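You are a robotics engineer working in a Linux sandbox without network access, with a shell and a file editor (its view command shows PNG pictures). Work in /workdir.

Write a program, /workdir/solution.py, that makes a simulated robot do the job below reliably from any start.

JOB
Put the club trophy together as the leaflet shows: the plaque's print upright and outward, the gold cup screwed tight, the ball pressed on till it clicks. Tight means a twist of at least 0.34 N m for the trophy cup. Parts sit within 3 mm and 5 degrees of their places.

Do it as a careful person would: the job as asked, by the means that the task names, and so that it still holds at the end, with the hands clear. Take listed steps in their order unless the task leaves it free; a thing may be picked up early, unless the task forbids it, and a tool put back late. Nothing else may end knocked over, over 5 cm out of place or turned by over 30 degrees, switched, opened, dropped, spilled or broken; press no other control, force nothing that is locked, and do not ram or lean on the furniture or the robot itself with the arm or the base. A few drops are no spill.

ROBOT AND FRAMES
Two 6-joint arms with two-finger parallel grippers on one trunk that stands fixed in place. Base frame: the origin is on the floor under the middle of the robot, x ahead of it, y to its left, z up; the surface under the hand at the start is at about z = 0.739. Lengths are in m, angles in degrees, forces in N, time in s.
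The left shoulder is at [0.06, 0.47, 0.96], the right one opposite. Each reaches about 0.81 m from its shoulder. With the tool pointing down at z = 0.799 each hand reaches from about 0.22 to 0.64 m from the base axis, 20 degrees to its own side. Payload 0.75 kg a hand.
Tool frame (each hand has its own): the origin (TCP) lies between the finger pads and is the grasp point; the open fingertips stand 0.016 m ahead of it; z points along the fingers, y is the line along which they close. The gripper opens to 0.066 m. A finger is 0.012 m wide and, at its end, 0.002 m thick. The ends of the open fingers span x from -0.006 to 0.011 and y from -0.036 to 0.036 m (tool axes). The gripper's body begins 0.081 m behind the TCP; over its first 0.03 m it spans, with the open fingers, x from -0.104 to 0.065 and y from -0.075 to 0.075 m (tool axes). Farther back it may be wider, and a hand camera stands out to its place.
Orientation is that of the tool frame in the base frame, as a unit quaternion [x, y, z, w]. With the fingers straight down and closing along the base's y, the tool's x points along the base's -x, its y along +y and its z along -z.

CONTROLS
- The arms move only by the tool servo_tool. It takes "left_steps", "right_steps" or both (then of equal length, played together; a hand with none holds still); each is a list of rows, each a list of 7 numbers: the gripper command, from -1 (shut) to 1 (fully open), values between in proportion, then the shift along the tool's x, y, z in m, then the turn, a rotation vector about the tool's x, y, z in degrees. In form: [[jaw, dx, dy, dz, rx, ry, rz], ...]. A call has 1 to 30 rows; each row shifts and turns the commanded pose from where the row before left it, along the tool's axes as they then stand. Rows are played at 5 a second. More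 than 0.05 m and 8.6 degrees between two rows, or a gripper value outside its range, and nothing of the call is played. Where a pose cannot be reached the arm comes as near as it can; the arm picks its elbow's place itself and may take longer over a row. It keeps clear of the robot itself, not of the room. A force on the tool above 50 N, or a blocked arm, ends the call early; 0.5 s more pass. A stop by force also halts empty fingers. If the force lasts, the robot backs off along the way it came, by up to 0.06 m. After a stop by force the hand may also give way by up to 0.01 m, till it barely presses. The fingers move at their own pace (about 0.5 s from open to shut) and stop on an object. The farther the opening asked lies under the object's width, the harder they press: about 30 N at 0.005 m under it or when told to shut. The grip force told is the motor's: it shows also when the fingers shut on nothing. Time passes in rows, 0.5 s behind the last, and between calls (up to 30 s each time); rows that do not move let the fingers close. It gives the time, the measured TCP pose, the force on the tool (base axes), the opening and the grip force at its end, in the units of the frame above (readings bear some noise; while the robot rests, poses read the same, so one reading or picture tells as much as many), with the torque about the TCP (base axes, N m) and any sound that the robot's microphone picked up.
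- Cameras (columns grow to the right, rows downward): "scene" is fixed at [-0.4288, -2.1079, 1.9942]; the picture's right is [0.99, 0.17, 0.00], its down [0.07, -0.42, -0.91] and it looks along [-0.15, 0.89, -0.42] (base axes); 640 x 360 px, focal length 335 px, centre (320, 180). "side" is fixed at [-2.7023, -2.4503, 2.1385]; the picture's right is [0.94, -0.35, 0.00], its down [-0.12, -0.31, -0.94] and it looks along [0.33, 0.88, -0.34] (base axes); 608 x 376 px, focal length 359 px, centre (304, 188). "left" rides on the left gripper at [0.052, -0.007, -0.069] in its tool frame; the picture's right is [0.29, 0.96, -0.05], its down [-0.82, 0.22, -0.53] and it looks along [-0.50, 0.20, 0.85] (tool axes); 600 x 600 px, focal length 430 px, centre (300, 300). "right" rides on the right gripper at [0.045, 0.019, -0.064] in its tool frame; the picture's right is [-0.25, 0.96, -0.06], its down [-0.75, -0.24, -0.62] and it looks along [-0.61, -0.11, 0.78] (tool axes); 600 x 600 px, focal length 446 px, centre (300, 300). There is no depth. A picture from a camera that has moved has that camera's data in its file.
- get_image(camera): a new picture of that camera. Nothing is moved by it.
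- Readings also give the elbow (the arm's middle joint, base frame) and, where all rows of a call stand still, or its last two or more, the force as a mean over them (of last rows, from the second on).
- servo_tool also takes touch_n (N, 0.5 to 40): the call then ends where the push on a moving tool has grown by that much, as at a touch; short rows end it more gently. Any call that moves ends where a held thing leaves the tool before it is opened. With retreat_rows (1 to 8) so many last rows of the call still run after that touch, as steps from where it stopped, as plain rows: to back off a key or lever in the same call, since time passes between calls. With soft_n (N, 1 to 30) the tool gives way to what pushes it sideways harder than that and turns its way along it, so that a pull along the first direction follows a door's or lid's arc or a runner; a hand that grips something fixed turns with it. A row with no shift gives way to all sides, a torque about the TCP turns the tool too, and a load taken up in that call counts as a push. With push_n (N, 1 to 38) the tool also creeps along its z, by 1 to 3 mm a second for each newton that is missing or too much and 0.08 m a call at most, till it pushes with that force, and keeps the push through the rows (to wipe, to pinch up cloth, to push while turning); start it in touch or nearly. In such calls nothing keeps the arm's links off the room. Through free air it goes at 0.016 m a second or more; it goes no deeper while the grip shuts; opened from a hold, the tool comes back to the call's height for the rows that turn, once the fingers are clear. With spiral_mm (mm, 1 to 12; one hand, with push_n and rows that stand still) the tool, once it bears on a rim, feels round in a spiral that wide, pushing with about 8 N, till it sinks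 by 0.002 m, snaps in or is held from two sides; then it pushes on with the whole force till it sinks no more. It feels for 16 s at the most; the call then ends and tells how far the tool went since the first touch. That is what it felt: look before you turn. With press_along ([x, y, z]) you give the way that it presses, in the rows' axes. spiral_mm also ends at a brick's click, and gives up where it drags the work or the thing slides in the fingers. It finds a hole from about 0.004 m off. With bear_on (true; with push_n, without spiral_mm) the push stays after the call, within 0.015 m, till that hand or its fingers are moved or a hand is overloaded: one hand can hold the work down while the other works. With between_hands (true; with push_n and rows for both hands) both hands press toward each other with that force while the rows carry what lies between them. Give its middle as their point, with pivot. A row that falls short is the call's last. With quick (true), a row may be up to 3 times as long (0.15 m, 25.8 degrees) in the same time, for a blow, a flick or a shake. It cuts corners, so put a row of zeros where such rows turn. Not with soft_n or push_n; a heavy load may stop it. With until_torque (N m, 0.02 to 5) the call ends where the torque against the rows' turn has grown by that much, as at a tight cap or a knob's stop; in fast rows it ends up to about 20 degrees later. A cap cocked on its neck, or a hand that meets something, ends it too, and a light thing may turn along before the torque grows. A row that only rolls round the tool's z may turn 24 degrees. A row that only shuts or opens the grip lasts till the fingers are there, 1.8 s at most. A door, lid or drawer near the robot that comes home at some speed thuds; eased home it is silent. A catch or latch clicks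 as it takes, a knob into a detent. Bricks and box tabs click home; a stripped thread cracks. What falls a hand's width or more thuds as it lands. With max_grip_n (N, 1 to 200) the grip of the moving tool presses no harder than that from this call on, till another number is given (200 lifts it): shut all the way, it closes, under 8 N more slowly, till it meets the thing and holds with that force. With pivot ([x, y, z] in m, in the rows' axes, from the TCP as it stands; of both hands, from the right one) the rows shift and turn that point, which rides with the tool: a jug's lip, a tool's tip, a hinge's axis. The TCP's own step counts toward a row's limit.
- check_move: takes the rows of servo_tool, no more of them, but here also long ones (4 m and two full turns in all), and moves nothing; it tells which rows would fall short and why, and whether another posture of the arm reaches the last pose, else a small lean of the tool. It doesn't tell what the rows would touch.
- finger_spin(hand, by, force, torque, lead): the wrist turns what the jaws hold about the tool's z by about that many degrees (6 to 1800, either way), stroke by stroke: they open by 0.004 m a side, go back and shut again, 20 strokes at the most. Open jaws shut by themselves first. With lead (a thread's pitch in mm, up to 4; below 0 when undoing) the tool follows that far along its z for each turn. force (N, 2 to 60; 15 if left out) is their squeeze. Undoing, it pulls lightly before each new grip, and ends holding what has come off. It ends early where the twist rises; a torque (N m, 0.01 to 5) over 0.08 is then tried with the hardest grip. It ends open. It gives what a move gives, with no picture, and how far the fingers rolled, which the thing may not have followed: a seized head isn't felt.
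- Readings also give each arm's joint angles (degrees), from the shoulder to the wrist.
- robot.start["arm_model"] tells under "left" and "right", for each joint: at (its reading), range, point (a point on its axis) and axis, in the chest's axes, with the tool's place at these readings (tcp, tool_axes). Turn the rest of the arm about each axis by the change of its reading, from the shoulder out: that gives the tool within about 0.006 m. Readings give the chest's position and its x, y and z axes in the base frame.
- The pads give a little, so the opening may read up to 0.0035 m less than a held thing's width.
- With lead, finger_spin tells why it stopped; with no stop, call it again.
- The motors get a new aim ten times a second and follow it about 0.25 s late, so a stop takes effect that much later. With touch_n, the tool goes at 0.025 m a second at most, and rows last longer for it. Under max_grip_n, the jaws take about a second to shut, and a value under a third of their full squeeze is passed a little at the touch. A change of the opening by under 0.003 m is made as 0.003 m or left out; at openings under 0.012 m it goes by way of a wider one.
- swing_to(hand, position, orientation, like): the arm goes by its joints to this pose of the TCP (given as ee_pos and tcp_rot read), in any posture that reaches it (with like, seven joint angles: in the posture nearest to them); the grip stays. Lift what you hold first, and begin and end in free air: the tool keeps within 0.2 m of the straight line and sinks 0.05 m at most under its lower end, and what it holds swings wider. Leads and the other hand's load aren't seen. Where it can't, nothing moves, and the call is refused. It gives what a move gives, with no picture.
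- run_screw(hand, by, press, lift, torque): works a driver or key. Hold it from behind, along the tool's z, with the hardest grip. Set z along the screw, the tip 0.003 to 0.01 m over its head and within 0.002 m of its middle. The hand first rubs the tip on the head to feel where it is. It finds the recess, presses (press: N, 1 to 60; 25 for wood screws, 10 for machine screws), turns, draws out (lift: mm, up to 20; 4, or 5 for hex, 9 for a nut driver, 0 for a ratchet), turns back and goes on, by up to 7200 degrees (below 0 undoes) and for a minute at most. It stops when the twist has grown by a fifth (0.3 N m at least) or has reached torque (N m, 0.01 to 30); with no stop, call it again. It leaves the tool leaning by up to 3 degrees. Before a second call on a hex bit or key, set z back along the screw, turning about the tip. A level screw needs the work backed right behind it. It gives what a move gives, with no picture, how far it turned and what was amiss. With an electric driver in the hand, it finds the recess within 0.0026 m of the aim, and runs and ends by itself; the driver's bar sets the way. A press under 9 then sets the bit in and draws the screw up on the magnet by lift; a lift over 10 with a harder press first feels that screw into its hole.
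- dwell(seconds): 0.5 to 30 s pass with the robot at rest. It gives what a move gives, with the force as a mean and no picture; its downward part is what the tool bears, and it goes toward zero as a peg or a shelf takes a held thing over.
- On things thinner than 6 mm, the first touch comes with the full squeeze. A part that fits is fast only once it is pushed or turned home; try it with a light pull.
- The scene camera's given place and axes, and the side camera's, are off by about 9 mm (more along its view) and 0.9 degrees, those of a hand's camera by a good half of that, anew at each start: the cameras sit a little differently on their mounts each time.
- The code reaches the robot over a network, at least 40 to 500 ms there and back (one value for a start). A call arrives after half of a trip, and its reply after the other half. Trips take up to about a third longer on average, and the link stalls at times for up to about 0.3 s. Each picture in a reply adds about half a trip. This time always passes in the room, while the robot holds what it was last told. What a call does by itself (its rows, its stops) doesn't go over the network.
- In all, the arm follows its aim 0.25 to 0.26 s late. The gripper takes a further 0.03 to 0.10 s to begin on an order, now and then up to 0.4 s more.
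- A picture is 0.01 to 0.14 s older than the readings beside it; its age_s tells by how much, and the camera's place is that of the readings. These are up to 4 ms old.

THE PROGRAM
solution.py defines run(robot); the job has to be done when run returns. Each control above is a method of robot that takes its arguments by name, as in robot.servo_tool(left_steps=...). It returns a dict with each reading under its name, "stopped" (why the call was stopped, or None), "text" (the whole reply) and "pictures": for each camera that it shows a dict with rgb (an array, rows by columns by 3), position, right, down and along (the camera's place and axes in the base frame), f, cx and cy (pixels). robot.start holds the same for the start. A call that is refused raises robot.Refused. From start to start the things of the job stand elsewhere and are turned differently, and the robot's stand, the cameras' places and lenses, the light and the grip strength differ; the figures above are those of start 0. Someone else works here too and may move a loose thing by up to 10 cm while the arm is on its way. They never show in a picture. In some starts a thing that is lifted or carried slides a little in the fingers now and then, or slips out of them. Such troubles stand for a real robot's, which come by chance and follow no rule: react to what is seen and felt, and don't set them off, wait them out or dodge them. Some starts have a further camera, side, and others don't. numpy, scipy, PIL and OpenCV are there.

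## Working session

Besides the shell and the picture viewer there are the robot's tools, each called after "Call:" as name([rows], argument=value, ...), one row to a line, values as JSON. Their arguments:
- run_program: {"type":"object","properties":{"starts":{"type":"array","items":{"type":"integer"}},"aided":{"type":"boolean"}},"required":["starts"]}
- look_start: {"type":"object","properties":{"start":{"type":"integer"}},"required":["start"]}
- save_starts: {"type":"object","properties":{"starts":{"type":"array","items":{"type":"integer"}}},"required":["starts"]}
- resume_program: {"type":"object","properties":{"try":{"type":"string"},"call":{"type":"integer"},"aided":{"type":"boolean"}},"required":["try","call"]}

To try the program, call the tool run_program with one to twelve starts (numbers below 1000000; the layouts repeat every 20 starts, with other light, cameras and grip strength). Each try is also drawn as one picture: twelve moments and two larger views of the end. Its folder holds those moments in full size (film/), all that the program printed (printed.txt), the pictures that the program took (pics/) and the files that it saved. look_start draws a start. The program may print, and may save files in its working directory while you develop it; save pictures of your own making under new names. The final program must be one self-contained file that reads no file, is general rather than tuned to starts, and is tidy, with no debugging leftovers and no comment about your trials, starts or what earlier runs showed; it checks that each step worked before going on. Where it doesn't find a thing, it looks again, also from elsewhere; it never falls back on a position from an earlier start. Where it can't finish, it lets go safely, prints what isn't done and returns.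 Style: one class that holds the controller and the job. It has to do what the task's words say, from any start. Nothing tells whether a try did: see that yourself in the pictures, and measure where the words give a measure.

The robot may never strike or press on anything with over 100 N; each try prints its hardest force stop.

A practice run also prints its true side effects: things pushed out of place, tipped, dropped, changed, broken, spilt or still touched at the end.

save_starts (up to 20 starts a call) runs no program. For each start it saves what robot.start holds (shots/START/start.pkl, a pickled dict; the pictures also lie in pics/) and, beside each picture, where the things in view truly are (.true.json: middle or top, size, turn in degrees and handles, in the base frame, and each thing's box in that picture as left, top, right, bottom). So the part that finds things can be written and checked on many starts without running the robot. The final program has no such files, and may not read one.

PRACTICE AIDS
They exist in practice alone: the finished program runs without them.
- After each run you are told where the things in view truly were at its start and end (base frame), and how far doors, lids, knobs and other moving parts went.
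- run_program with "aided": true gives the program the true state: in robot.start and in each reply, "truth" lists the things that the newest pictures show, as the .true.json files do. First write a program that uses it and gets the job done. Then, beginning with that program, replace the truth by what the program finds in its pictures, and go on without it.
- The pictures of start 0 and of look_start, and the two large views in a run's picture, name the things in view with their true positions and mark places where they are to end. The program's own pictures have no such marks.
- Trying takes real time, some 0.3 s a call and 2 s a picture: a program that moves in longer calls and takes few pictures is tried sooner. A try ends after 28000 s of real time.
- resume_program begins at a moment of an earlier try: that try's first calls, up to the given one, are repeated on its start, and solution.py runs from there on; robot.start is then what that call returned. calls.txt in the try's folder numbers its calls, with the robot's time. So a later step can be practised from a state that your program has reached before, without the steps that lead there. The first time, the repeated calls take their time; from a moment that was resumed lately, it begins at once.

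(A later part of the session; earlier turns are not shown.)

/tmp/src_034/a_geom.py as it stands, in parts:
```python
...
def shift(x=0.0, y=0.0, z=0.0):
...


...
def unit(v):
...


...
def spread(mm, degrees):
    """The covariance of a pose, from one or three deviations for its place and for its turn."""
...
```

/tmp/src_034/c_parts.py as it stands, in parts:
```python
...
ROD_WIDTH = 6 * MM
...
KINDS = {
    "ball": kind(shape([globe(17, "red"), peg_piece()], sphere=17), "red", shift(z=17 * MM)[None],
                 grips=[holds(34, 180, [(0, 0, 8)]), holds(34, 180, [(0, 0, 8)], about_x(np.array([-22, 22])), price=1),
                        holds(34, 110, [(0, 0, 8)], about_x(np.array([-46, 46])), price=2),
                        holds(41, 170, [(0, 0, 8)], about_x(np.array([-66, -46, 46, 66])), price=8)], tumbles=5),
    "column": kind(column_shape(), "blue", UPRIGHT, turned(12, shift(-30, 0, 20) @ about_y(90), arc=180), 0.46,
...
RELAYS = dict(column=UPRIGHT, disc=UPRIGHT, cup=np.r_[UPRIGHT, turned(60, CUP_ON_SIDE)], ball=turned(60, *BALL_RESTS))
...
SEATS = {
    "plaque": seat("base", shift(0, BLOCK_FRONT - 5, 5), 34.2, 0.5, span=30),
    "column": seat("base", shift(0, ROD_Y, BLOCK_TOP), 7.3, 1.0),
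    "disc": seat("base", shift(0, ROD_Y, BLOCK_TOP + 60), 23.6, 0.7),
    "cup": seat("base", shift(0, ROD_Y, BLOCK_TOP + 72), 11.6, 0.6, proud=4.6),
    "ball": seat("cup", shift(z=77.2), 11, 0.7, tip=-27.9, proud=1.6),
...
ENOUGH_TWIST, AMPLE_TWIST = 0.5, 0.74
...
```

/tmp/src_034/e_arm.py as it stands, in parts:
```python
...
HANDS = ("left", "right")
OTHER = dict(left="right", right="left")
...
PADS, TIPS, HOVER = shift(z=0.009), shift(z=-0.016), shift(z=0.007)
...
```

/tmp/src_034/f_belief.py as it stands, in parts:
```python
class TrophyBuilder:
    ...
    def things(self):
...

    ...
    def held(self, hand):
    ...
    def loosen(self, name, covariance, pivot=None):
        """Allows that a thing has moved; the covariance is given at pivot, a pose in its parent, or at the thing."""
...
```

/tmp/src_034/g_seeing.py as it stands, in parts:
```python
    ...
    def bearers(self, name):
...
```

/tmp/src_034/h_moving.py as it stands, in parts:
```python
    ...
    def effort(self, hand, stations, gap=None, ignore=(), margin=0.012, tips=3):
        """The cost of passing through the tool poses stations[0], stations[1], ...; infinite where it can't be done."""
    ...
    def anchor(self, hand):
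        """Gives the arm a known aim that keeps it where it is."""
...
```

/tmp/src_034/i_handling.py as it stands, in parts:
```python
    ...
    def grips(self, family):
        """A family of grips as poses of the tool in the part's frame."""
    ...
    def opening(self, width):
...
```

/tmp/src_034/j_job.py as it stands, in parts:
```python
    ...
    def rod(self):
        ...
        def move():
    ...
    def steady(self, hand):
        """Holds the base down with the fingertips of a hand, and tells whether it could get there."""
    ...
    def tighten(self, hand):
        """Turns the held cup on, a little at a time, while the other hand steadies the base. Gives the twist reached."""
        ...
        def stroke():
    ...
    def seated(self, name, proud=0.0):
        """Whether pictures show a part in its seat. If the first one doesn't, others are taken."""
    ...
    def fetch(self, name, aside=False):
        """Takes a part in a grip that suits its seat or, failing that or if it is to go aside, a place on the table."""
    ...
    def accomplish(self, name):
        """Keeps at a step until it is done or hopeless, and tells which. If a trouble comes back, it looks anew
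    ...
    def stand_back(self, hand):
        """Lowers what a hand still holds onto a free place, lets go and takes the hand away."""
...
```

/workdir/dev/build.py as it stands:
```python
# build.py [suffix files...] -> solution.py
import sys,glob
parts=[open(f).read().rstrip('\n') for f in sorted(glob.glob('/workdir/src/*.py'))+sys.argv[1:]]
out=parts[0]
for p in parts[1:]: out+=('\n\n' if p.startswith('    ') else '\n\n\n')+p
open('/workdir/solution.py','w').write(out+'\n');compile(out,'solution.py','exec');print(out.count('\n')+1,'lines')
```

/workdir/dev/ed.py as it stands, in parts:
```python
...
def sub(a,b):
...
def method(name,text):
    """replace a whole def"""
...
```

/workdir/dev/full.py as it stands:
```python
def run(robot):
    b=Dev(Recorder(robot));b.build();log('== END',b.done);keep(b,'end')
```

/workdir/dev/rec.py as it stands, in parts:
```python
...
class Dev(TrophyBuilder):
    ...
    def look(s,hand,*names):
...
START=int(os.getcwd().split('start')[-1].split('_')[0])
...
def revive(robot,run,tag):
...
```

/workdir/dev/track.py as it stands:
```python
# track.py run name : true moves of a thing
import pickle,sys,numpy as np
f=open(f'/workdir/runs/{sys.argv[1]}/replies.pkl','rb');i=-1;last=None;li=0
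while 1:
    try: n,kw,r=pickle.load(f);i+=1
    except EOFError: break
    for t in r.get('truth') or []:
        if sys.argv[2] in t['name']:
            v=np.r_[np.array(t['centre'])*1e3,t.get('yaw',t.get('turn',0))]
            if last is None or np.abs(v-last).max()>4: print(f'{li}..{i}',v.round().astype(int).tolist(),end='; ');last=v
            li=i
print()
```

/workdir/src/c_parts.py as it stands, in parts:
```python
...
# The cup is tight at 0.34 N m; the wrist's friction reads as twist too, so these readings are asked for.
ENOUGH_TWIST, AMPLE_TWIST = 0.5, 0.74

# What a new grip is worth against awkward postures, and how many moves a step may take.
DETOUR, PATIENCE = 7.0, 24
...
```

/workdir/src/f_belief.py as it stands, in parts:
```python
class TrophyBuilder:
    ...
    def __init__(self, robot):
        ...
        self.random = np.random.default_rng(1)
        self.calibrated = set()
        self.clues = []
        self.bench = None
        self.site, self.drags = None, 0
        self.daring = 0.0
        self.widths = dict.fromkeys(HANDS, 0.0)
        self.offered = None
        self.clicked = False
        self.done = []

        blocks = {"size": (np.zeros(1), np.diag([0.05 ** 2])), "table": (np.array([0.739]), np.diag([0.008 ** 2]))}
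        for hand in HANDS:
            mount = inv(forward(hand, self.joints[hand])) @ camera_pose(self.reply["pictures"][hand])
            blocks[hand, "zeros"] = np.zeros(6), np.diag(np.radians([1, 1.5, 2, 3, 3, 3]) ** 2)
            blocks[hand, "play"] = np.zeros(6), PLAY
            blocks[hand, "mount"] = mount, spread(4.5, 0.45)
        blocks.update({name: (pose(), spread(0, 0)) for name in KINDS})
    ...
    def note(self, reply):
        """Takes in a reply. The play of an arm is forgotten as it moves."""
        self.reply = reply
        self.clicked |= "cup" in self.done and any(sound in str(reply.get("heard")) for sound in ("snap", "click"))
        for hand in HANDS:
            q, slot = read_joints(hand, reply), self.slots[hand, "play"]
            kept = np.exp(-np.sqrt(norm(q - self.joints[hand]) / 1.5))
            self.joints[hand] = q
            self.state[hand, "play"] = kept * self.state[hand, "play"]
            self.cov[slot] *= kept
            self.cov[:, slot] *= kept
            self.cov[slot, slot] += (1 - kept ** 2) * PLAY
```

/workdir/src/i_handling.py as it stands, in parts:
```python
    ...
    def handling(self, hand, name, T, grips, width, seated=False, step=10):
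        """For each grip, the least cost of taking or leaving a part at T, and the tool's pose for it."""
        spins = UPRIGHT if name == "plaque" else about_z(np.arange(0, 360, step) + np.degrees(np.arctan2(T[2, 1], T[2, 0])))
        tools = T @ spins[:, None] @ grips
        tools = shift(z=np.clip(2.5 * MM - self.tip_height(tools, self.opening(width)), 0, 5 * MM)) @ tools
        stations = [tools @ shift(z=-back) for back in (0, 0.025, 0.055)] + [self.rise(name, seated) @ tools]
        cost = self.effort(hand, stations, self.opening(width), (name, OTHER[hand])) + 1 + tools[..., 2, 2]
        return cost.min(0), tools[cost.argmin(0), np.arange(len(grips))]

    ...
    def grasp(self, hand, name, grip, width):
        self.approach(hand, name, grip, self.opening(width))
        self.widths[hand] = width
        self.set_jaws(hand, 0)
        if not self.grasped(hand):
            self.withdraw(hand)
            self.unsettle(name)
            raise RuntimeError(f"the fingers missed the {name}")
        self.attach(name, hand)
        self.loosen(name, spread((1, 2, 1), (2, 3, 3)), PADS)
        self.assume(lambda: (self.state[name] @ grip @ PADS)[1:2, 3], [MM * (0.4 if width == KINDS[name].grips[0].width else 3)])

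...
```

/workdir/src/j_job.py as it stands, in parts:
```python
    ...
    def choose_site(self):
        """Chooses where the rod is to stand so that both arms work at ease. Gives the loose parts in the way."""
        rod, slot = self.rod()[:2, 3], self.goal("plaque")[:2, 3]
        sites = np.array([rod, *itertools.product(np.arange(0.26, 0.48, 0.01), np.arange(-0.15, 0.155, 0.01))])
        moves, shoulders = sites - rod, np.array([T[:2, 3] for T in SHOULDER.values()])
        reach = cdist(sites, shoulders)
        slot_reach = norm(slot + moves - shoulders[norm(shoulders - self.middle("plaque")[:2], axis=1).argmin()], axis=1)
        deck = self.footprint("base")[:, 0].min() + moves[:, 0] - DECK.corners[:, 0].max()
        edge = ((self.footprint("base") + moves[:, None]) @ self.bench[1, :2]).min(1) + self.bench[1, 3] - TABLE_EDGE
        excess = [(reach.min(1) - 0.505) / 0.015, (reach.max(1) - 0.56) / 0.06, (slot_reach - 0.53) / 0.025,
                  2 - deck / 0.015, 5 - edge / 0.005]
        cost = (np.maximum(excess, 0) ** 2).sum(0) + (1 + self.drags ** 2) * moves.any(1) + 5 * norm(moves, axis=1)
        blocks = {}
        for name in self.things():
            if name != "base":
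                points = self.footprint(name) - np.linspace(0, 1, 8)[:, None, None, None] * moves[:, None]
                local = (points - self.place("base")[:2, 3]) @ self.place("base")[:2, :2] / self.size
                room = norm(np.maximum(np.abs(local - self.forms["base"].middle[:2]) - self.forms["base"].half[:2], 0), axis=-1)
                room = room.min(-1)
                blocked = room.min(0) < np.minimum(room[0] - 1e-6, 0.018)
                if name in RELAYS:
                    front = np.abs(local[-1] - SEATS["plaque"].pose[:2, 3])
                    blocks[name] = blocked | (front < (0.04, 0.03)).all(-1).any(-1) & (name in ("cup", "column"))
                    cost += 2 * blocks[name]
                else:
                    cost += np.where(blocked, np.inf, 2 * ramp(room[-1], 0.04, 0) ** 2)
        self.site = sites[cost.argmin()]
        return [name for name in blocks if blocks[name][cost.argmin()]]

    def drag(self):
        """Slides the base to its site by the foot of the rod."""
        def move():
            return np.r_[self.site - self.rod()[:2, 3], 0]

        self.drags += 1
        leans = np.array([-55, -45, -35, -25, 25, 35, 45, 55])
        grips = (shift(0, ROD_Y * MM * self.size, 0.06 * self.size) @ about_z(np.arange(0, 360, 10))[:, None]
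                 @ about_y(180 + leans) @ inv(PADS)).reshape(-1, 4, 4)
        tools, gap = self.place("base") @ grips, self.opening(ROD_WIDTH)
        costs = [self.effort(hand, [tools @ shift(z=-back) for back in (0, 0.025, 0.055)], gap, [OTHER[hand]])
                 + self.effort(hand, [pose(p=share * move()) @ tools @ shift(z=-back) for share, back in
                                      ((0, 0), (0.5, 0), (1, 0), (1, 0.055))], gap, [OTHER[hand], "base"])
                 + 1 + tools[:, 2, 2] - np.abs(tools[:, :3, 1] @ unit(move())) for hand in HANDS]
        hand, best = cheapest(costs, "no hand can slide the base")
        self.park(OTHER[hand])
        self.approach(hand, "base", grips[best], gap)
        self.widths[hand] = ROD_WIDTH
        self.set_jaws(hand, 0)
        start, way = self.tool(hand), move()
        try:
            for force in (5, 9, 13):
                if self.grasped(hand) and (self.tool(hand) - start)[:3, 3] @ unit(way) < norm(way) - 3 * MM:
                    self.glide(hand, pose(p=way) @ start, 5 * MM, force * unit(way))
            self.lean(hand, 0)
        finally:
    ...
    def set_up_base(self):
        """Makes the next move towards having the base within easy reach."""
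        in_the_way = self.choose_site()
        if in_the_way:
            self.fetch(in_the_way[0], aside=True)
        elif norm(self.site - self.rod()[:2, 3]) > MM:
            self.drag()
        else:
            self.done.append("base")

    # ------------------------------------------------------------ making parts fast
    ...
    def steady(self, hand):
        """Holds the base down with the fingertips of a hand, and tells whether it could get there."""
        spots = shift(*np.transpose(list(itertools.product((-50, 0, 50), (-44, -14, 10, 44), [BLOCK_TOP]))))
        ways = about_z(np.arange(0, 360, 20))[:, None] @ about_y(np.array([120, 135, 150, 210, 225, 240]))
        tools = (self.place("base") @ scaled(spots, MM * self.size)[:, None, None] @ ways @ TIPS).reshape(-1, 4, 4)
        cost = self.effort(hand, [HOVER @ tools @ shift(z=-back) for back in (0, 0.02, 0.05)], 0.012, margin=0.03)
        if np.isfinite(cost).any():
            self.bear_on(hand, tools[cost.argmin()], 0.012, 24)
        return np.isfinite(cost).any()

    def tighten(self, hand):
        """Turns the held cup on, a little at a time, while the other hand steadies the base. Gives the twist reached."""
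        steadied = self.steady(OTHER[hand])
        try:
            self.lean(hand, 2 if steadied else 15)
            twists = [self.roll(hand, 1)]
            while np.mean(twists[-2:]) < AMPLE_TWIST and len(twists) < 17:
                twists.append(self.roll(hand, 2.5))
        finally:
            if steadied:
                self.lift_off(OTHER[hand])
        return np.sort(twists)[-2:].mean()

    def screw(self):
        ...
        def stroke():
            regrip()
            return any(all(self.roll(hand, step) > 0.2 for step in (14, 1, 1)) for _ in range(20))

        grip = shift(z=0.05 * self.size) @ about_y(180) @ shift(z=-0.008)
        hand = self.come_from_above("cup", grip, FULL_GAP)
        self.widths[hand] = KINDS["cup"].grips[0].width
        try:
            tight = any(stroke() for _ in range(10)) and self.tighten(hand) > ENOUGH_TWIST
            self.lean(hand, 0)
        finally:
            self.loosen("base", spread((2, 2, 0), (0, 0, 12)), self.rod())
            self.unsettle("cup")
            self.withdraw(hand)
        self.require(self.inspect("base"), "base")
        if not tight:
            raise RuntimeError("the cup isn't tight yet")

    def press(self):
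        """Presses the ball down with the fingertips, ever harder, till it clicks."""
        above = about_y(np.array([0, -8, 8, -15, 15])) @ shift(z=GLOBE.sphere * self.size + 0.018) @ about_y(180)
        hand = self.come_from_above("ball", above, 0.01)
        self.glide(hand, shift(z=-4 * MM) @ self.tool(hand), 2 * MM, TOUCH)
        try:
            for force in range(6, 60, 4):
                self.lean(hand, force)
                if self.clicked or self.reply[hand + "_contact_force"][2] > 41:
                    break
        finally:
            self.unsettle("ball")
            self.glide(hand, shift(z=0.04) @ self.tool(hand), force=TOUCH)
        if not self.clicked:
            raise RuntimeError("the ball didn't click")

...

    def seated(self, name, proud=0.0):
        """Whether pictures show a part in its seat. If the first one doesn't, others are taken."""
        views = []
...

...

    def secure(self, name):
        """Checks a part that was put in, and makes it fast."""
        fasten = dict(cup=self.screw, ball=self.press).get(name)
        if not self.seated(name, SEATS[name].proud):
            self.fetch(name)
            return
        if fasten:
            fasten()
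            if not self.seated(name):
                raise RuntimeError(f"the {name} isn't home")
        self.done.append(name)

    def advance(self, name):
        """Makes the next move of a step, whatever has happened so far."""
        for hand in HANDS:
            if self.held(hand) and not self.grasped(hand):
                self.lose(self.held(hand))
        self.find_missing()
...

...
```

```bash
cd /workdir && cat > /tmp/e.py <<'EOF'
exec(open('/workdir/dev/ed.py').read())
sub('''        excess = [(reach.min(1) - 0.505) / 0.015, (reach.max(1) - 0.56) / 0.06, (slot_reach - 0.53) / 0.025,
''','''        empty = "plaque" not in self.done
        excess = [(reach.min(1) - 0.505) / 0.015, (reach.max(1) - 0.56) / 0.06, empty * (slot_reach - 0.53) / 0.025,
''')
sub('''            if name != "base":
                points''','''            if name != "base" and self.parent[name] == "room":
                points''')
sub('''& (name in ("cup", "column"))''','''& (empty and name in ("cup", "column"))''')
sub('''        """Slides the base to its site by the foot of the rod."""''','''        """Slides the base to its site by the foot of the rod, or of the column round it."""''')
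sub('''np.array([-55, -45, -35, -25, 25, 35, 45, 55])''','''np.array([-65, -55, -45, -35, -25, 25, 35, 45, 55, 65])
        width = KINDS["column"].grips[0].width if self.parent["column"] == "base" else ROD_WIDTH
        riders = [name for name in self.things() if "base" in (name, *self.bearers(name))]''')
sub('''self.opening(ROD_WIDTH)''','''self.opening(width)''')
sub('''gap, [OTHER[hand], "base"])
                 + 1 + tools[:, 2, 2] - np.abs(tools[:, :3, 1] @ unit(move())) for hand in HANDS]''','''gap, [OTHER[hand], *riders])
                 + tools[:, 2, 2] - np.abs(tools[:, :3, 1] @ unit(move())) + (np.inf if self.held(hand) else 0)
                 for hand in HANDS]''')
sub('''self.widths[hand] = ROD_WIDTH''','''self.widths[hand] = width''')
sub('''        else:
            self.done.append("base")''','''        elif not self.done:
            self.done.append("base")''')
sub('''        for hand in HANDS:
            if self.held(hand) not in (None, name):
''','''        if self.done and norm(self.site - self.rod()[:2, 3]) > 0.025:
            name = "base"
        for hand in HANDS:
            if self.held(hand) in RELAYS.keys() - {name}:
''')
sub('''        cost = self.effort(hand, [HOVER @ tools @ shift(z=-back) for back in (0, 0.02, 0.05)], 0.012, margin=0.03)
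''','''        cost = self.effort(hand, [HOVER @ tools @ shift(z=-back) for back in (0, 0.02, 0.05)], 0.012, margin=0.03)
        cost -= 30 * norm((tools @ inv(TIPS) - self.rod())[:, :2, 3], axis=1)
''')
sub('''0.012, 24)''','''0.012, 30)''')
sub('''        steadied = self.steady(OTHER[hand])
''','''        self.loosen("base", spread((1, 1, 0), (0, 0, 10)), self.rod())
        self.look(hand, "base")
        steadied = self.steady(OTHER[hand])
''')
sub('''> 0.2 for step in''','''> 0.15 for step in''')
sub('''            tight = any(stroke() for _ in range(10)) and self.tighten(hand) > ENOUGH_TWIST
''','''            if any(stroke() for _ in range(10)) and self.tighten(hand) > ENOUGH_TWIST:
                self.fast.add("cup")
''')
sub('''        if not tight:
''','''        if "cup" not in self.fast:
''')
sub('''if self.clicked or self.reply''','''if "ball" in self.fast or self.reply''')
sub('''        if not self.clicked:
''','''        if "ball" not in self.fast:
''')
sub('''        self.clicked = False
''','''        self.fast = set()
''')
sub('''        self.clicked |= "cup" in self.done and any(sound in str(reply.get("heard")) for sound in ("snap", "click"))
''','''        if (self.offered == "ball" or self.parent.get("ball") == "cup") and any(s in str(reply.get("heard")) for s in CLICKS):
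            self.fast.add("ball")
''')
sub('''ENOUGH_TWIST, AMPLE_TWIST = 0.5, 0.74
''','''ENOUGH_TWIST, AMPLE_TWIST = 0.5, 0.74
CLICKS = "snap", "click"
''')
method('secure','''
    def secure(self, name):
        """Checks a part that was put in, and makes it fast or takes it out again."""
        fasten = None if name in self.fast else dict(cup=self.screw, ball=self.press).get(name)
        if self.seated(name, SEATS[name].proud if fasten else 0):
            if fasten:
                fasten()
            else:
                self.done.append(name)
        elif name in self.fast:
            self.fast.discard("cup")
            raise RuntimeError(f"the {name} isn't home")
        else:
            self.fetch(name)
''')
sub('''def seated(self, name, proud=0.0):''','''def seated(self, name, proud):''')
EOF
python /tmp/e.py; grep -m1 "no hand can get" runs/036_start40/log.txt | cut -c1-60; ls runs/036_start53 | grep "state_1[78]"; cat > dev/t_go.py <<'EOF'
def run(robot):
    b=revive(robot,*GO[START]);b.commanded={};b.__dict__.setdefault('fast',set())
    for h in HANDS: b.anchor(h)
    all(b.accomplish(n) for n in list(SEATS)[len(b.done)-1:UPTO])
    for h in sorted(HANDS,key=lambda h:bool(b.held(h))): b.stand_back(h)
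    print(b.done)
EOF
for s in 54 56 58 44; do grep -B2 -m1 XX runs/036_start$s/log.txt | cut -c1-100; done
```

```text
215 XX screw RuntimeError('no hand can get over the cup') < 
state_184.pkl
124  glide [0.2 -0.6 1.1 | -0.3 -0.1 0.2] F [2.5, -0.1, 2.7] gap 65.9 
125 look left  dis(-1.0 s0.08 d0.0) 
125 XX pick RuntimeError("the disc isn't where it was") < grasp approach require lose
86 == pick column right cost 0.1 tilt 20 [ 0.  1. 40.] at [324. 101. 763.] up 1.00 t 215 cpu 105
89 look right  col(-1.0 s0.05 d0.0) 
89 XX pick RuntimeError("the column isn't where it was") < grasp approach require lose
28 == drag [ 0.41 -0.03] [ 0.31 -0.03] t 65 cpu 105
31 look left  bas(-0.3 s0.19 d0.0) 
31 XX drag RuntimeError("the base isn't where it was") < approach require lose
119 == pick disc right cost 0.0 tilt 0 [ 0. -0.  9.] at [282. -12. 751.] up 1.00 t 287 cpu 110
122 look right  dis(-1.0 s0.05 d0.0) 
122 XX pick RuntimeError("the disc isn't where it was") < grasp approach require lose
```

```bash
cd /workdir && ls runs/036_start40 | grep "state_21"; echo "GO={40:('036','212'),53:('036','184')};UPTO=5" > /tmp/go.py; python dev/build.py dev/rec.py /tmp/go.py dev/t_go.py
```

```text
state_212.pkl
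state_215.pkl
state_217.pkl
state_219.pkl
2226 lines
```

Call:
resume_program(try="036_start40", call=212, aided=true)

```text
start 40: the program ran to its end; ended at 955 s after 247 calls; force stops 0; side effects: none; picture: runs/037_start40/film.png
truly, at the start (base frame, m): trophy base middle [0.543, 0.0, 0.798], turned -161.0 degrees; model cue middle [0.555, -0.18, 0.826], turned -86.0 degrees; model cue middle [0.559, -0.233, 0.826], turned -86.0 degrees; trophy column middle [0.395, 0.108, 0.768], turned 140.0 degrees; marble disc middle [0.466, 0.137, 0.745], turned 81.0 degrees; plaque middle [0.427, -0.211, 0.768], turned -86.0 degrees; trophy cup middle [0.538, 0.235, 0.768], turned 8.0 degrees; ball finial middle [0.424, -0.088, 0.753], turned 99.0 degrees; trophy leaflet middle [0.709, 0.254, 0.867], turned -87.0 degrees
truly, at the end (base frame, m): trophy base middle [0.385, 0.077, 0.798], turned -165.0 degrees; model cue middle [0.555, -0.18, 0.826], turned -86.0 degrees; model cue middle [0.559, -0.233, 0.826], turned -86.0 degrees; trophy column middle [0.383, 0.086, 0.806], turned 73.0 degrees; marble disc middle [0.383, 0.086, 0.841], turned 49.0 degrees; plaque middle [0.37, 0.131, 0.768], turned -165.0 degrees; trophy cup middle [0.383, 0.085, 0.876], turned 161.0 degrees; ball finial middle [0.382, 0.085, 0.916], turned -129.0 degrees
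['base', 'plaque', 'column', 'disc', 'cup', 'ball']
```

Call:
resume_program(try="036_start53", call=184, aided=true)

```text
start 53: the program ran to its end; ended at 850 s after 244 calls; force stops 0; side effects: none; picture: runs/038_start53/film.png
truly, at the start (base frame, m): trophy base middle [0.472, 0.047, 0.79], turned -109.0 degrees; model cue middle [0.502, -0.162, 0.817], turned -94.0 degrees; model cue middle [0.498, -0.214, 0.817], turned -94.0 degrees; marble disc middle [0.453, 0.381, 0.737], turned 70.0 degrees; plaque middle [0.371, -0.174, 0.76], turned -94.0 degrees; trophy cup middle [0.464, 0.163, 0.76], turned 106.0 degrees; ball finial middle [0.309, -0.188, 0.746], turned 118.0 degrees; wiring chart middle [0.686, -0.194, 0.867], turned 86.0 degrees; trophy leaflet middle [0.722, 0.234, 0.867], turned -94.0 degrees
truly, at the end (base frame, m): trophy base middle [0.332, -0.048, 0.79], turned -139.0 degrees; model cue middle [0.502, -0.162, 0.817], turned -94.0 degrees; model cue middle [0.498, -0.214, 0.817], turned -94.0 degrees; trophy column middle [0.326, -0.042, 0.798], turned -81.0 degrees; marble disc middle [0.326, -0.042, 0.832], turned 127.0 degrees; plaque middle [0.296, -0.007, 0.76], turned -139.0 degrees; trophy cup middle [0.326, -0.041, 0.866], turned 118.0 degrees; ball finial middle [0.326, -0.041, 0.906], turned -138.0 degrees
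['base', 'plaque', 'column', 'disc', 'cup', 'ball']
```

```bash
cd /workdir && python dev/tight.py 037 038; grep -v "settle\|twist" runs/037_start40/log.txt | head -16 | cut -c1-110; grep -A1 twist runs/03[78]_*/log.txt | grep look | cut -c1-90
```

```text
037_start40 168 n 10 Fz 32 33 lever 72 moved 0.3 yaw 0.0 tw 0.35 top 0.77
038_start53 163 n 14 Fz 30 32 lever 66 moved 3.7 yaw -12.0 tw 0.32 top 0.77
2 == drag [ 0.46 -0.04] [0.39 0.08] t 508 cpu 1
6 look left  bas(0.2 s0.62 d0.7) 
7  glide [-0.1 0.5 -0.1 | 0.5 -0.1 -0.0] F [-7.3, 4.8, 3.1] gap 52.0 
8 look left  
10  glide [0.8 -0.5 -0.2 | 0.3 0.1 0.1] F [-6.5, 5.0, 3.4] gap 52.0 
16  glide [1.1 0.0 -0.0 | -0.0 -0.4 -0.4] F [5.4, -6.3, -0.7] gap 37.6 
19  glide [-0.2 0.4 -2.0 | 0.3 0.1 -0.1] F [4.1, -1.7, -4.0] gap 51.5 
22 look left  bas(0.7 s0.60 d1.8) 
24 look right  bas(0.5 s0.72 d0.9) 
24 == seated cup t 562 cpu 3
26 look right  bas(0.3 s0.71 d0.9) cup(0.9 s0.80 d0.6) 
26 == seated? cup True [0.1 -0.3 3.0 | -0.1 0.2 0.0]
26 == screw t 564 cpu 3
29 look left  bas(0.3 s0.67 d0.6) cup(0.8 s0.80 d0.9) 
30  glide [-0.2 -0.9 0.9 | -0.1 0.1 -0.0] F [1.8, -1.8, 3.4] gap 65.6 
31 look left  cup(0.8 s0.80 d0.3) 
runs/037_start40/log.txt-155 look left  bas(0.2 s0.81 d0.5) 
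runs/038_start53/log.txt-150 look right  bas(0.4 s0.62 d2.7) 
```

```bash
cd /workdir && python dev/build.py dev/rec.py dev/full.py; cp -r src /tmp/src_039
```

```text
2219 lines
```

Call:
run_program(starts=[45,47,48,49,50,51,52,60,61,66,73,74], aided=true)

```text
start 45: the program ran to its end; ended at 1270 s after 666 calls; force stops 0; side effects: none; picture: runs/039_start45/film.png
truly, at the start (base frame, m): trophy base middle [0.383, 0.1, 0.812], turned -37.0 degrees; model cue middle [0.421, -0.096, 0.843], turned -83.0 degrees; model cue middle [0.428, -0.155, 0.843], turned -83.0 degrees; trophy column middle [0.257, -0.02, 0.779], turned 42.0 degrees; marble disc middle [0.319, 0.328, 0.753], turned 6.0 degrees; plaque middle [0.296, -0.14, 0.779], turned -83.0 degrees; trophy cup middle [0.255, 0.203, 0.779], turned 32.0 degrees; ball finial middle [0.241, -0.167, 0.767], turned 70.0 degrees; wiring chart middle [0.609, -0.098, 0.876], turned 97.0 degrees; trophy leaflet middle [0.562, 0.35, 0.876], turned -80.0 degrees
truly, at the end (base frame, m): trophy base middle [0.33, 0.066, 0.812], turned -37.0 degrees; model cue middle [0.342, 0.101, 0.877], turned -73.0 degrees; model cue middle [0.372, 0.102, 0.877], turned 162.0 degrees; trophy column middle [0.324, 0.058, 0.821], turned -106.0 degrees; marble disc middle [0.324, 0.058, 0.86], turned -18.0 degrees; plaque middle [0.294, 0.016, 0.779], turned -37.0 degrees; trophy cup middle [0.324, 0.058, 0.898], turned 68.0 degrees; ball finial middle [0.324, 0.057, 0.943], turned -76.0 degrees; trophy leaflet middle [0.562, 0.35, 0.876], turned -80.0 degrees
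plaque: the plaque doesn't go in
plaque: the plaque doesn't go in
The trophy is put together.

start 47: the program ran to its end; ended at 881 s after 469 calls; force stops 0; side effects: none; picture: runs/039_start47/film.png
truly, at the start (base frame, m): trophy base middle [0.432, 0.017, 0.796], turned -90.0 degrees; model cue middle [0.55, -0.208, 0.826], turned -85.0 degrees; model cue middle [0.554, -0.265, 0.826], turned -85.0 degrees; trophy column middle [0.412, 0.186, 0.764], turned -46.0 degrees; marble disc middle [0.335, 0.192, 0.739], turned -89.0 degrees; plaque middle [0.422, -0.245, 0.764], turned -85.0 degrees; trophy cup middle [0.406, 0.347, 0.764], turned 2.0 degrees; ball finial middle [0.489, -0.269, 0.753], turned -51.0 degrees; trophy leaflet middle [0.704, 0.224, 0.869], turned -85.0 degrees; wiring chart middle [0.737, -0.215, 0.869], turned 95.0 degrees
truly, at the end (base frame, m): trophy base middle [0.367, -0.059, 0.796], turned -92.0 degrees; model cue middle [0.4, -0.048, 0.858], turned 179.0 degrees; model cue middle [0.418, -0.072, 0.858], turned 7.0 degrees; trophy column middle [0.358, -0.059, 0.805], turned -102.0 degrees; marble disc middle [0.357, -0.059, 0.842], turned 17.0 degrees; plaque middle [0.307, -0.057, 0.764], turned -92.0 degrees; trophy cup middle [0.357, -0.058, 0.879], turned 149.0 degrees; ball finial middle [0.357, -0.059, 0.922], turned -92.0 degrees
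The trophy is put together.

start 48: the program ran to its end; ended at 913 s after 477 calls; force stops 0; side effects: none; picture: runs/039_start48/film.png
truly, at the start (base frame, m): trophy base middle [0.397, -0.069, 0.797], turned -113.0 degrees; model cue middle [0.52, -0.257, 0.824], turned -94.0 degrees; model cue middle [0.516, -0.31, 0.824], turned -94.0 degrees; trophy column middle [0.458, 0.092, 0.766], turned -27.0 degrees; marble disc middle [0.413, 0.189, 0.743], turned -52.0 degrees; plaque middle [0.388, -0.272, 0.766], turned -94.0 degrees; trophy cup middle [0.569, 0.063, 0.766], turned -103.0 degrees; ball finial middle [0.333, -0.271, 0.751], turned 147.0 degrees; trophy leaflet middle [0.723, 0.158, 0.867], turned -95.0 degrees
truly, at the end (base frame, m): trophy base middle [0.378, -0.077, 0.797], turned -128.0 degrees; model cue middle [0.41, -0.087, 0.855], turned -21.0 degrees; model cue middle [0.411, -0.115, 0.855], turned 40.0 degrees; trophy column middle [0.371, -0.072, 0.805], turned -130.0 degrees; marble disc middle [0.371, -0.072, 0.84], turned 18.0 degrees; plaque middle [0.334, -0.042, 0.766], turned -128.0 degrees; trophy cup middle [0.371, -0.071, 0.875], turned 65.0 degrees; ball finial middle [0.371, -0.072, 0.915], turned -142.0 degrees
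cup: the cup isn't where it was
The trophy is put together.

start 49: the program ran to its end; ended at 1184 s after 522 calls; force stops 0; side effects: none; picture: runs/039_start49/film.png
truly, at the start (base frame, m): trophy base middle [0.37, -0.088, 0.801], turned -107.0 degrees; model cue middle [0.387, -0.251, 0.831], turned -95.0 degrees; model cue middle [0.381, -0.309, 0.831], turned -95.0 degrees; trophy column middle [0.375, 0.095, 0.767], turned -71.0 degrees; marble disc middle [0.247, -0.025, 0.742], turned 91.0 degrees; plaque middle [0.255, -0.267, 0.767], turned -95.0 degrees; trophy cup middle [0.403, 0.26, 0.767], turned 153.0 degrees; ball finial middle [0.342, -0.195, 0.756], turned 109.0 degrees; trophy leaflet middle [0.611, 0.134, 0.86], turned -94.0 degrees; wiring chart middle [0.57, -0.292, 0.86], turned 85.0 degrees
truly, at the end (base frame, m): trophy base middle [0.368, -0.09, 0.801], turned -110.0 degrees; model cue middle [0.404, -0.091, 0.864], turned -74.0 degrees; model cue middle [0.414, -0.119, 0.864], turned -10.0 degrees; trophy column middle [0.358, -0.087, 0.809], turned -123.0 degrees; marble disc middle [0.359, -0.086, 0.847], turned -133.0 degrees; plaque middle [0.31, -0.069, 0.767], turned -110.0 degrees; trophy cup middle [0.359, -0.087, 0.885], turned -49.0 degrees; ball finial middle [0.358, -0.087, 0.93], turned -103.0 degrees; wiring chart middle [0.57, -0.292, 0.86], turned 85.0 degrees
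The trophy is put together.

start 50: the program ran to its end; ended at 1058 s after 494 calls; force stops 0; side effects: none; picture: runs/039_start50/film.png
truly, at the start (base frame, m): trophy base middle [0.477, -0.041, 0.806], turned 123.0 degrees; model cue middle [0.502, -0.268, 0.835], turned -97.0 degrees; model cue middle [0.495, -0.323, 0.835], turned -97.0 degrees; trophy column middle [0.571, 0.138, 0.774], turned -158.0 degrees; marble disc middle [0.368, 0.193, 0.75], turned 75.0 degrees; plaque middle [0.37, -0.278, 0.774], turned -97.0 degrees; trophy cup middle [0.469, 0.202, 0.774], turned 97.0 degrees; trophy leaflet middle [0.738, 0.119, 0.879], turned -96.0 degrees
truly, at the end (base frame, m): trophy base middle [0.382, -0.118, 0.806], turned 118.0 degrees; model cue middle [0.359, -0.144, 0.867], turned 2.0 degrees; model cue middle [0.332, -0.131, 0.867], turned 97.0 degrees; trophy column middle [0.391, -0.114, 0.815], turned 127.0 degrees; marble disc middle [0.391, -0.113, 0.851], turned 9.0 degrees; plaque middle [0.433, -0.091, 0.774], turned 118.0 degrees; trophy cup middle [0.391, -0.114, 0.887], turned 101.0 degrees; ball finial middle [0.391, -0.114, 0.93], turned -103.0 degrees
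The trophy is put together.

start 51: the program ran to its end; ended at 1072 s after 573 calls; force stops 0; side effects: none; picture: runs/039_start51/film.png
truly, at the start (base frame, m): trophy base middle [0.3, 0.057, 0.801], turned -7.0 degrees; model cue middle [0.364, -0.256, 0.83], turned -94.0 degrees; model cue middle [0.36, -0.31, 0.83], turned -94.0 degrees; trophy column middle [0.315, 0.194, 0.77], turned -74.0 degrees; marble disc middle [0.403, 0.15, 0.746], turned 96.0 degrees; plaque middle [0.256, -0.253, 0.77], turned -94.0 degrees; trophy cup middle [0.366, -0.184, 0.77], turned 127.0 degrees; ball finial middle [0.321, -0.419, 0.759], turned -42.0 degrees; wiring chart middle [0.548, -0.29, 0.864], turned 86.0 degrees; trophy leaflet middle [0.585, 0.151, 0.864], turned -89.0 degrees; polisher leaflet middle [0.526, -0.626, 0.864], turned -4.0 degrees
truly, at the end (base frame, m): trophy base middle [0.298, 0.06, 0.801], turned -11.0 degrees; model cue middle [0.293, 0.094, 0.861], turned 49.0 degrees; model cue middle [0.318, 0.108, 0.862], turned 60.0 degrees; trophy column middle [0.296, 0.051, 0.81], turned -114.0 degrees; marble disc middle [0.296, 0.05, 0.846], turned 127.0 degrees; plaque middle [0.286, 0.003, 0.77], turned -11.0 degrees; trophy cup middle [0.296, 0.051, 0.882], turned 48.0 degrees; ball finial middle [0.295, 0.05, 0.923], turned -140.0 degrees; wiring chart middle [0.548, -0.29, 0.864], turned 86.0 degrees
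column: the column isn't where it was
The trophy is put together.

start 52: the program ran to its end; ended at 1406 s after 644 calls; force stops 0; side effects: none; picture: runs/039_start52/film.png
truly, at the start (base frame, m): trophy base middle [0.409, -0.019, 0.81], turned 157.0 degrees; model cue middle [0.502, -0.259, 0.838], turned -92.0 degrees; model cue middle [0.5, -0.314, 0.838], turned -92.0 degrees; trophy column middle [0.52, 0.164, 0.779], turned -118.0 degrees; marble disc middle [0.377, 0.239, 0.755], turned -141.0 degrees; plaque middle [0.371, -0.279, 0.779], turned -92.0 degrees; trophy cup middle [0.439, 0.142, 0.779], turned -141.0 degrees; ball finial middle [0.316, -0.284, 0.768], turned 108.0 degrees; trophy leaflet middle [0.707, 0.143, 0.884], turned -92.0 degrees
truly, at the end (base frame, m): trophy base middle [0.359, -0.097, 0.81], turned 150.0 degrees; model cue middle [0.502, -0.259, 0.838], turned -92.0 degrees; model cue middle [0.5, -0.314, 0.838], turned -92.0 degrees; trophy column middle [0.363, -0.089, 0.819], turned -74.0 degrees; marble disc middle [0.364, -0.089, 0.854], turned -121.0 degrees; plaque middle [0.387, -0.047, 0.779], turned 150.0 degrees; trophy cup middle [0.364, -0.089, 0.89], turned -62.0 degrees; ball finial middle [0.449, -0.166, 0.766], turned -176.0 degrees
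ball: the ball has turned in the fingers
ball: the ball's peg doesn't show
ball: the ball's peg doesn't show
ball: the ball's peg doesn't show
ball: the ball's peg doesn't show
ball: the ball's peg doesn't show
ball: the ball's peg doesn't show
ball: the ball's peg doesn't show
ball: the ball's peg doesn't show
ball: the ball's peg doesn't show
ball: the ball's peg doesn't show
ball: the ball's peg doesn't show
ball: the ball's peg doesn't show
ball: the ball's peg doesn't show
ball: the ball's peg doesn't show
ball: the ball's peg doesn't show
ball: the ball's peg doesn't show
ball: the ball's peg doesn't show
ball: the ball's peg doesn't show
ball: the ball's peg doesn't show
ball: the ball's peg doesn't show
ball: the ball's peg doesn't show
ball: the ball's peg doesn't show
Not done: ball, first cue, second cue

start 60: the program ran to its end; ended at 1235 s after 601 calls; force stops 0; side effects: none; picture: runs/039_start60/film.png
truly, at the start (base frame, m): trophy base middle [0.543, 0.0, 0.798], turned -161.0 degrees; model cue middle [0.555, -0.18, 0.826], turned -86.0 degrees; model cue middle [0.559, -0.233, 0.826], turned -86.0 degrees; trophy column middle [0.395, 0.108, 0.768], turned 140.0 degrees; marble disc middle [0.466, 0.137, 0.745], turned 81.0 degrees; plaque middle [0.427, -0.211, 0.768], turned -86.0 degrees; trophy cup middle [0.538, 0.235, 0.768], turned 8.0 degrees; ball finial middle [0.424, -0.088, 0.753], turned 99.0 degrees; trophy leaflet middle [0.709, 0.254, 0.867], turned -87.0 degrees
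truly, at the end (base frame, m): trophy base middle [0.386, -0.09, 0.798], turned -144.0 degrees; model cue middle [0.414, -0.109, 0.857], turned 151.0 degrees; model cue middle [0.406, -0.136, 0.856], turned -132.0 degrees; trophy column middle [0.381, -0.082, 0.806], turned 49.0 degrees; marble disc middle [0.381, -0.083, 0.841], turned -4.0 degrees; plaque middle [0.353, -0.044, 0.768], turned -144.0 degrees; trophy cup middle [0.381, -0.083, 0.876], turned 120.0 degrees; ball finial middle [0.381, -0.083, 0.916], turned -61.0 degrees
plaque: the base isn't where it was
The trophy is put together.

start 61: the program ran to its end; ended at 1269 s after 550 calls; force stops 0; side effects: none; picture: runs/039_start61/film.png
truly, at the start (base frame, m): trophy base middle [0.357, -0.201, 0.797], turned -112.0 degrees; model cue middle [0.433, -0.325, 0.827], turned -94.0 degrees; model cue middle [0.428, -0.383, 0.827], turned -94.0 degrees; trophy column middle [0.386, 0.24, 0.763], turned 86.0 degrees; marble disc middle [0.363, 0.141, 0.738], turned -35.0 degrees; trophy cup middle [0.403, 0.001, 0.763], turned -138.0 degrees; ball finial middle [0.405, -0.498, 0.752], turned -44.0 degrees; wiring chart middle [0.617, -0.362, 0.859], turned 86.0 degrees; trophy leaflet middle [0.667, 0.069, 0.859], turned -94.0 degrees
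truly, at the end (base frame, m): trophy base middle [0.29, -0.087, 0.797], turned -155.0 degrees; model cue middle [0.316, -0.113, 0.861], turned -101.0 degrees; model cue middle [0.302, -0.141, 0.861], turned 61.0 degrees; trophy column middle [0.286, -0.078, 0.806], turned -8.0 degrees; marble disc middle [0.286, -0.078, 0.844], turned -8.0 degrees; plaque middle [0.264, -0.031, 0.763], turned -155.0 degrees; trophy cup middle [0.286, -0.078, 0.883], turned 37.0 degrees; ball finial middle [0.286, -0.078, 0.927], turned -75.0 degrees
cup: the base isn't where it was
The trophy is put together.

start 66: the program ran to its end; ended at 1031 s after 540 calls; force stops 0; side effects: none; picture: runs/039_start66/film.png
truly, at the start (base frame, m): trophy base middle [0.365, -0.009, 0.801], turned 13.0 degrees; model cue middle [0.398, -0.183, 0.831], turned -94.0 degrees; model cue middle [0.394, -0.24, 0.831], turned -94.0 degrees; trophy column middle [0.362, 0.287, 0.769], turned 54.0 degrees; marble disc middle [0.234, 0.086, 0.744], turned -3.0 degrees; plaque middle [0.266, -0.202, 0.769], turned -94.0 degrees; trophy cup middle [0.249, 0.202, 0.769], turned 119.0 degrees; ball finial middle [0.224, -0.161, 0.758], turned 82.0 degrees; wiring chart middle [0.582, -0.217, 0.873], turned 86.0 degrees
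truly, at the end (base frame, m): trophy base middle [0.305, -0.023, 0.801], turned 5.0 degrees; model cue middle [0.29, 0.009, 0.864], turned 152.0 degrees; model cue middle [0.312, 0.03, 0.864], turned -131.0 degrees; trophy column middle [0.305, -0.033, 0.81], turned -4.0 degrees; marble disc middle [0.306, -0.033, 0.848], turned 127.0 degrees; plaque middle [0.311, -0.083, 0.769], turned 5.0 degrees; trophy cup middle [0.306, -0.033, 0.885], turned 133.0 degrees; ball finial middle [0.306, -0.034, 0.929], turned -75.0 degrees; polisher leaflet middle [0.564, -0.553, 0.873], turned -4.0 degrees
The trophy is put together.

start 73: the program ran to its end; ended at 1075 s after 532 calls; force stops 0; side effects: none; picture: runs/039_start73/film.png
truly, at the start (base frame, m): trophy base middle [0.472, 0.047, 0.79], turned -109.0 degrees; model cue middle [0.502, -0.162, 0.817], turned -94.0 degrees; model cue middle [0.498, -0.214, 0.817], turned -94.0 degrees; trophy column middle [0.358, 0.151, 0.76], turned -73.0 degrees; marble disc middle [0.453, 0.381, 0.737], turned 70.0 degrees; plaque middle [0.371, -0.174, 0.76], turned -94.0 degrees; trophy cup middle [0.464, 0.164, 0.76], turned 106.0 degrees; ball finial middle [0.309, -0.188, 0.746], turned 118.0 degrees; trophy leaflet middle [0.722, 0.234, 0.867], turned -94.0 degrees
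truly, at the end (base frame, m): trophy base middle [0.346, -0.045, 0.79], turned -109.0 degrees; model cue middle [0.378, -0.045, 0.847], turned 118.0 degrees; model cue middle [0.387, -0.071, 0.847], turned -168.0 degrees; trophy column middle [0.337, -0.042, 0.798], turned -174.0 degrees; marble disc middle [0.337, -0.042, 0.832], turned 169.0 degrees; plaque middle [0.294, -0.027, 0.76], turned -109.0 degrees; trophy cup middle [0.337, -0.042, 0.866], turned 75.0 degrees; ball finial middle [0.337, -0.043, 0.906], turned -57.0 degrees
The trophy is put together.

start 74: the program ran to its end; ended at 1115 s after 573 calls; force stops 0; side effects: none; picture: runs/039_start74/film.png
truly, at the start (base frame, m): trophy base middle [0.362, -0.022, 0.801], turned 15.0 degrees; model cue middle [0.421, -0.255, 0.828], turned -91.0 degrees; model cue middle [0.421, -0.308, 0.828], turned -91.0 degrees; trophy column middle [0.242, 0.314, 0.771], turned 77.0 degrees; marble disc middle [0.424, 0.226, 0.747], turned -100.0 degrees; plaque middle [0.291, -0.276, 0.771], turned -91.0 degrees; trophy cup middle [0.407, 0.096, 0.771], turned 137.0 degrees; ball finial middle [0.379, -0.294, 0.76], turned 24.0 degrees; trophy leaflet middle [0.62, 0.146, 0.868], turned -91.0 degrees; wiring chart middle [0.607, -0.275, 0.868], turned 89.0 degrees
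truly, at the end (base frame, m): trophy base middle [0.324, -0.035, 0.801], turned 11.0 degrees; model cue middle [0.307, -0.007, 0.859], turned -33.0 degrees; model cue middle [0.325, 0.014, 0.859], turned 130.0 degrees; trophy column middle [0.326, -0.045, 0.809], turned -164.0 degrees; marble disc middle [0.326, -0.045, 0.844], turned 24.0 degrees; plaque middle [0.334, -0.09, 0.771], turned 11.0 degrees; trophy cup middle [0.326, -0.044, 0.879], turned -158.0 degrees; ball finial middle [0.325, -0.044, 0.919], turned 178.0 degrees
The trophy is put together.
```

```bash
cd /workdir; sed -n '/seated? cup.*/,$p' runs/039_start52/log.txt | sed -n '/find_peg/,$p' | grep -v settle | head -42 | cut -c1-135
```

```text
374 == find_peg t 688 cpu 87
376 look right  bal(1.0 s0.91 d1.4) 
379 look right  bal(1.0 s0.74 d0.3) 
379 == pick ball right cost 0.8 tilt 80 [-0.  1. -0.] at [ 320. -282.  769.] up -0.42 t 701 cpu 88
382 look right  bal(0.9 s0.85 d0.7) 
383  glide [-0.1 1.3 0.9 | 0.2 -0.0 -0.2] F [0.5, 2.2, 3.1] gap 46.8 
384 look right  bal(0.8 s0.81 d0.9) 
386  glide [0.3 2.1 -0.8 | 0.4 -0.1 -0.1] F [-1.2, 1.9, 2.7] gap 46.8 
389  glide [-1.0 0.3 -1.6 | -0.0 0.3 0.0] F [1.3, 1.2, -4.7] gap 32.1 [-210.6 -53.7 -131.8 | -34.3 35.8 0.0]
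390 look right  bal(0.7 s0.83 d0.5) ball [-210.3 -54.3 -132.1 | -34.8 34.9 0.0]
390 == insert right ball t 721 cpu 89
393 look right  bal(0.8 s0.89 d0.4) ball [-0.6 0.0 31.1 | -3.0 1.5 0.0]
396 look left  pla(0.2 s0.60 d1.7) dis(0.8 s0.68 d0.7) cup(0.8 s0.66 d0.3) bal(0.8 s0.67 d2.0) ball [1.0 1.0 30.7 | -4.1 1.1 0.0]
398 look left  bas(0.5 s0.57 d1.1) pla(0.7 s0.65 d5.8!) col(0.2 s0.62 d1.1) dis(0.8 s0.66 d1.0) cup(0.8 s0.68 d0.4) bal(0.8 s0.56 d0.8)
399  glide [-0.6 -0.1 -2.6 | -0.3 -0.1 0.2] F [-2.8, -0.7, 0.8] gap 32.1 [-0.5 0.4 15.3 | -0.2 0.2 0.0]
400 look left  cup(0.8 s0.65 d0.0) bal(0.8 s0.62 d3.5!) ball [3.7 1.5 15.8 | 1.3 -4.7 0.0]
405  glide [1.0 -0.1 6.0 | 0.6 -0.3 -0.2] F [-3.8, -3.3, 7.2] gap 32.1 [0.7 -1.0 11.0 | -0.0 -0.7 0.0]
407 look right  bal(0.7 s0.84 d2.3) ball [-1.0 -1.5 9.1 | -0.4 3.6 0.0]
408 look left  cup(0.7 s0.69 d0.8) bal(0.6 s0.65 d1.6!) ball [-5.0 -6.4 9.6 | -12.8 15.8 0.0]
409  glide [-0.0 -0.3 -1.6 | -0.3 0.0 0.0] F [-0.4, -0.6, -3.7] gap 32.1 [-5.3 -6.5 29.3 | -12.9 16.0 0.0]
410 look right  bal(0.8 s0.76 d2.4) ball [-5.2 -8.8 28.8 | -14.9 12.4 0.0]
413 look left  pla(0.4 s0.89 d3.4) dis(0.8 s0.65 d1.2) cup(0.8 s0.76 d0.3) bal(0.8 s0.69 d1.3) ball [-5.6 -7.9 28.4 | -14.9 12.4 0.0]
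413 XX insert RuntimeError('the ball has turned in the fingers') <
413 == find_peg t 771 cpu 93
415 look left  bal(0.9 s0.75 d0.6) ball [-5.6 -7.9 28.6 | -15.0 12.4 0.0]
417 look left  bal(0.8 s0.69 d1.7) ball [-5.6 -7.4 28.8 | -14.9 12.4 0.0]
419 look left  bal(0.8 s0.61 d0.5) ball [-5.7 -7.3 28.9 | -14.9 12.4 0.0]
421 look left  bal(0.8 s0.80 d0.9) ball [-5.7 -7.2 28.9 | -14.9 12.4 0.0]
423 look left  bal(0.8 s0.60 d1.0) ball [-5.9 -7.2 29.0 | -14.9 12.4 0.0]
423 XX find_peg RuntimeError("the ball's peg doesn't show") <
423 == find_peg t 799 cpu 98
425 look left  bal(0.8 s0.77 d0.6) ball [-5.8 -7.1 29.0 | -14.9 12.4 0.0]
427 look left  bal(0.8 s0.72 d0.5) ball [-5.8 -7.1 29.0 | -14.9 12.4 0.0]
429 look left  bal(0.8 s0.60 d0.5) ball [-5.8 -7.1 29.1 | -14.9 12.4 0.0]
431 look left  bal(0.8 s0.74 d0.6) ball [-5.8 -7.0 29.2 | -14.9 12.4 0.0]
433 look left  bal(0.8 s0.67 d0.7) ball [-5.7 -7.0 29.3 | -14.9 12.4 0.0]
433 XX find_peg RuntimeError("the ball's peg doesn't show") <
433 == find_peg t 824 cpu 103
435 look left  bal(0.8 s0.78 d0.3) ball [-5.7 -7.0 29.3 | -14.9 12.4 0.0]
437 look left  bal(0.8 s0.70 d0.3) ball [-5.7 -7.0 29.3 | -14.9 12.4 0.0]
439 look left  bal(0.8 s0.61 d0.4) ball [-5.7 -7.0 29.4 | -14.9 12.4 0.0]
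441 look left  bal(0.8 s0.76 d0.9) ball [-5.7 -7.0 29.4 | -15.0 12.4 0.0]
```

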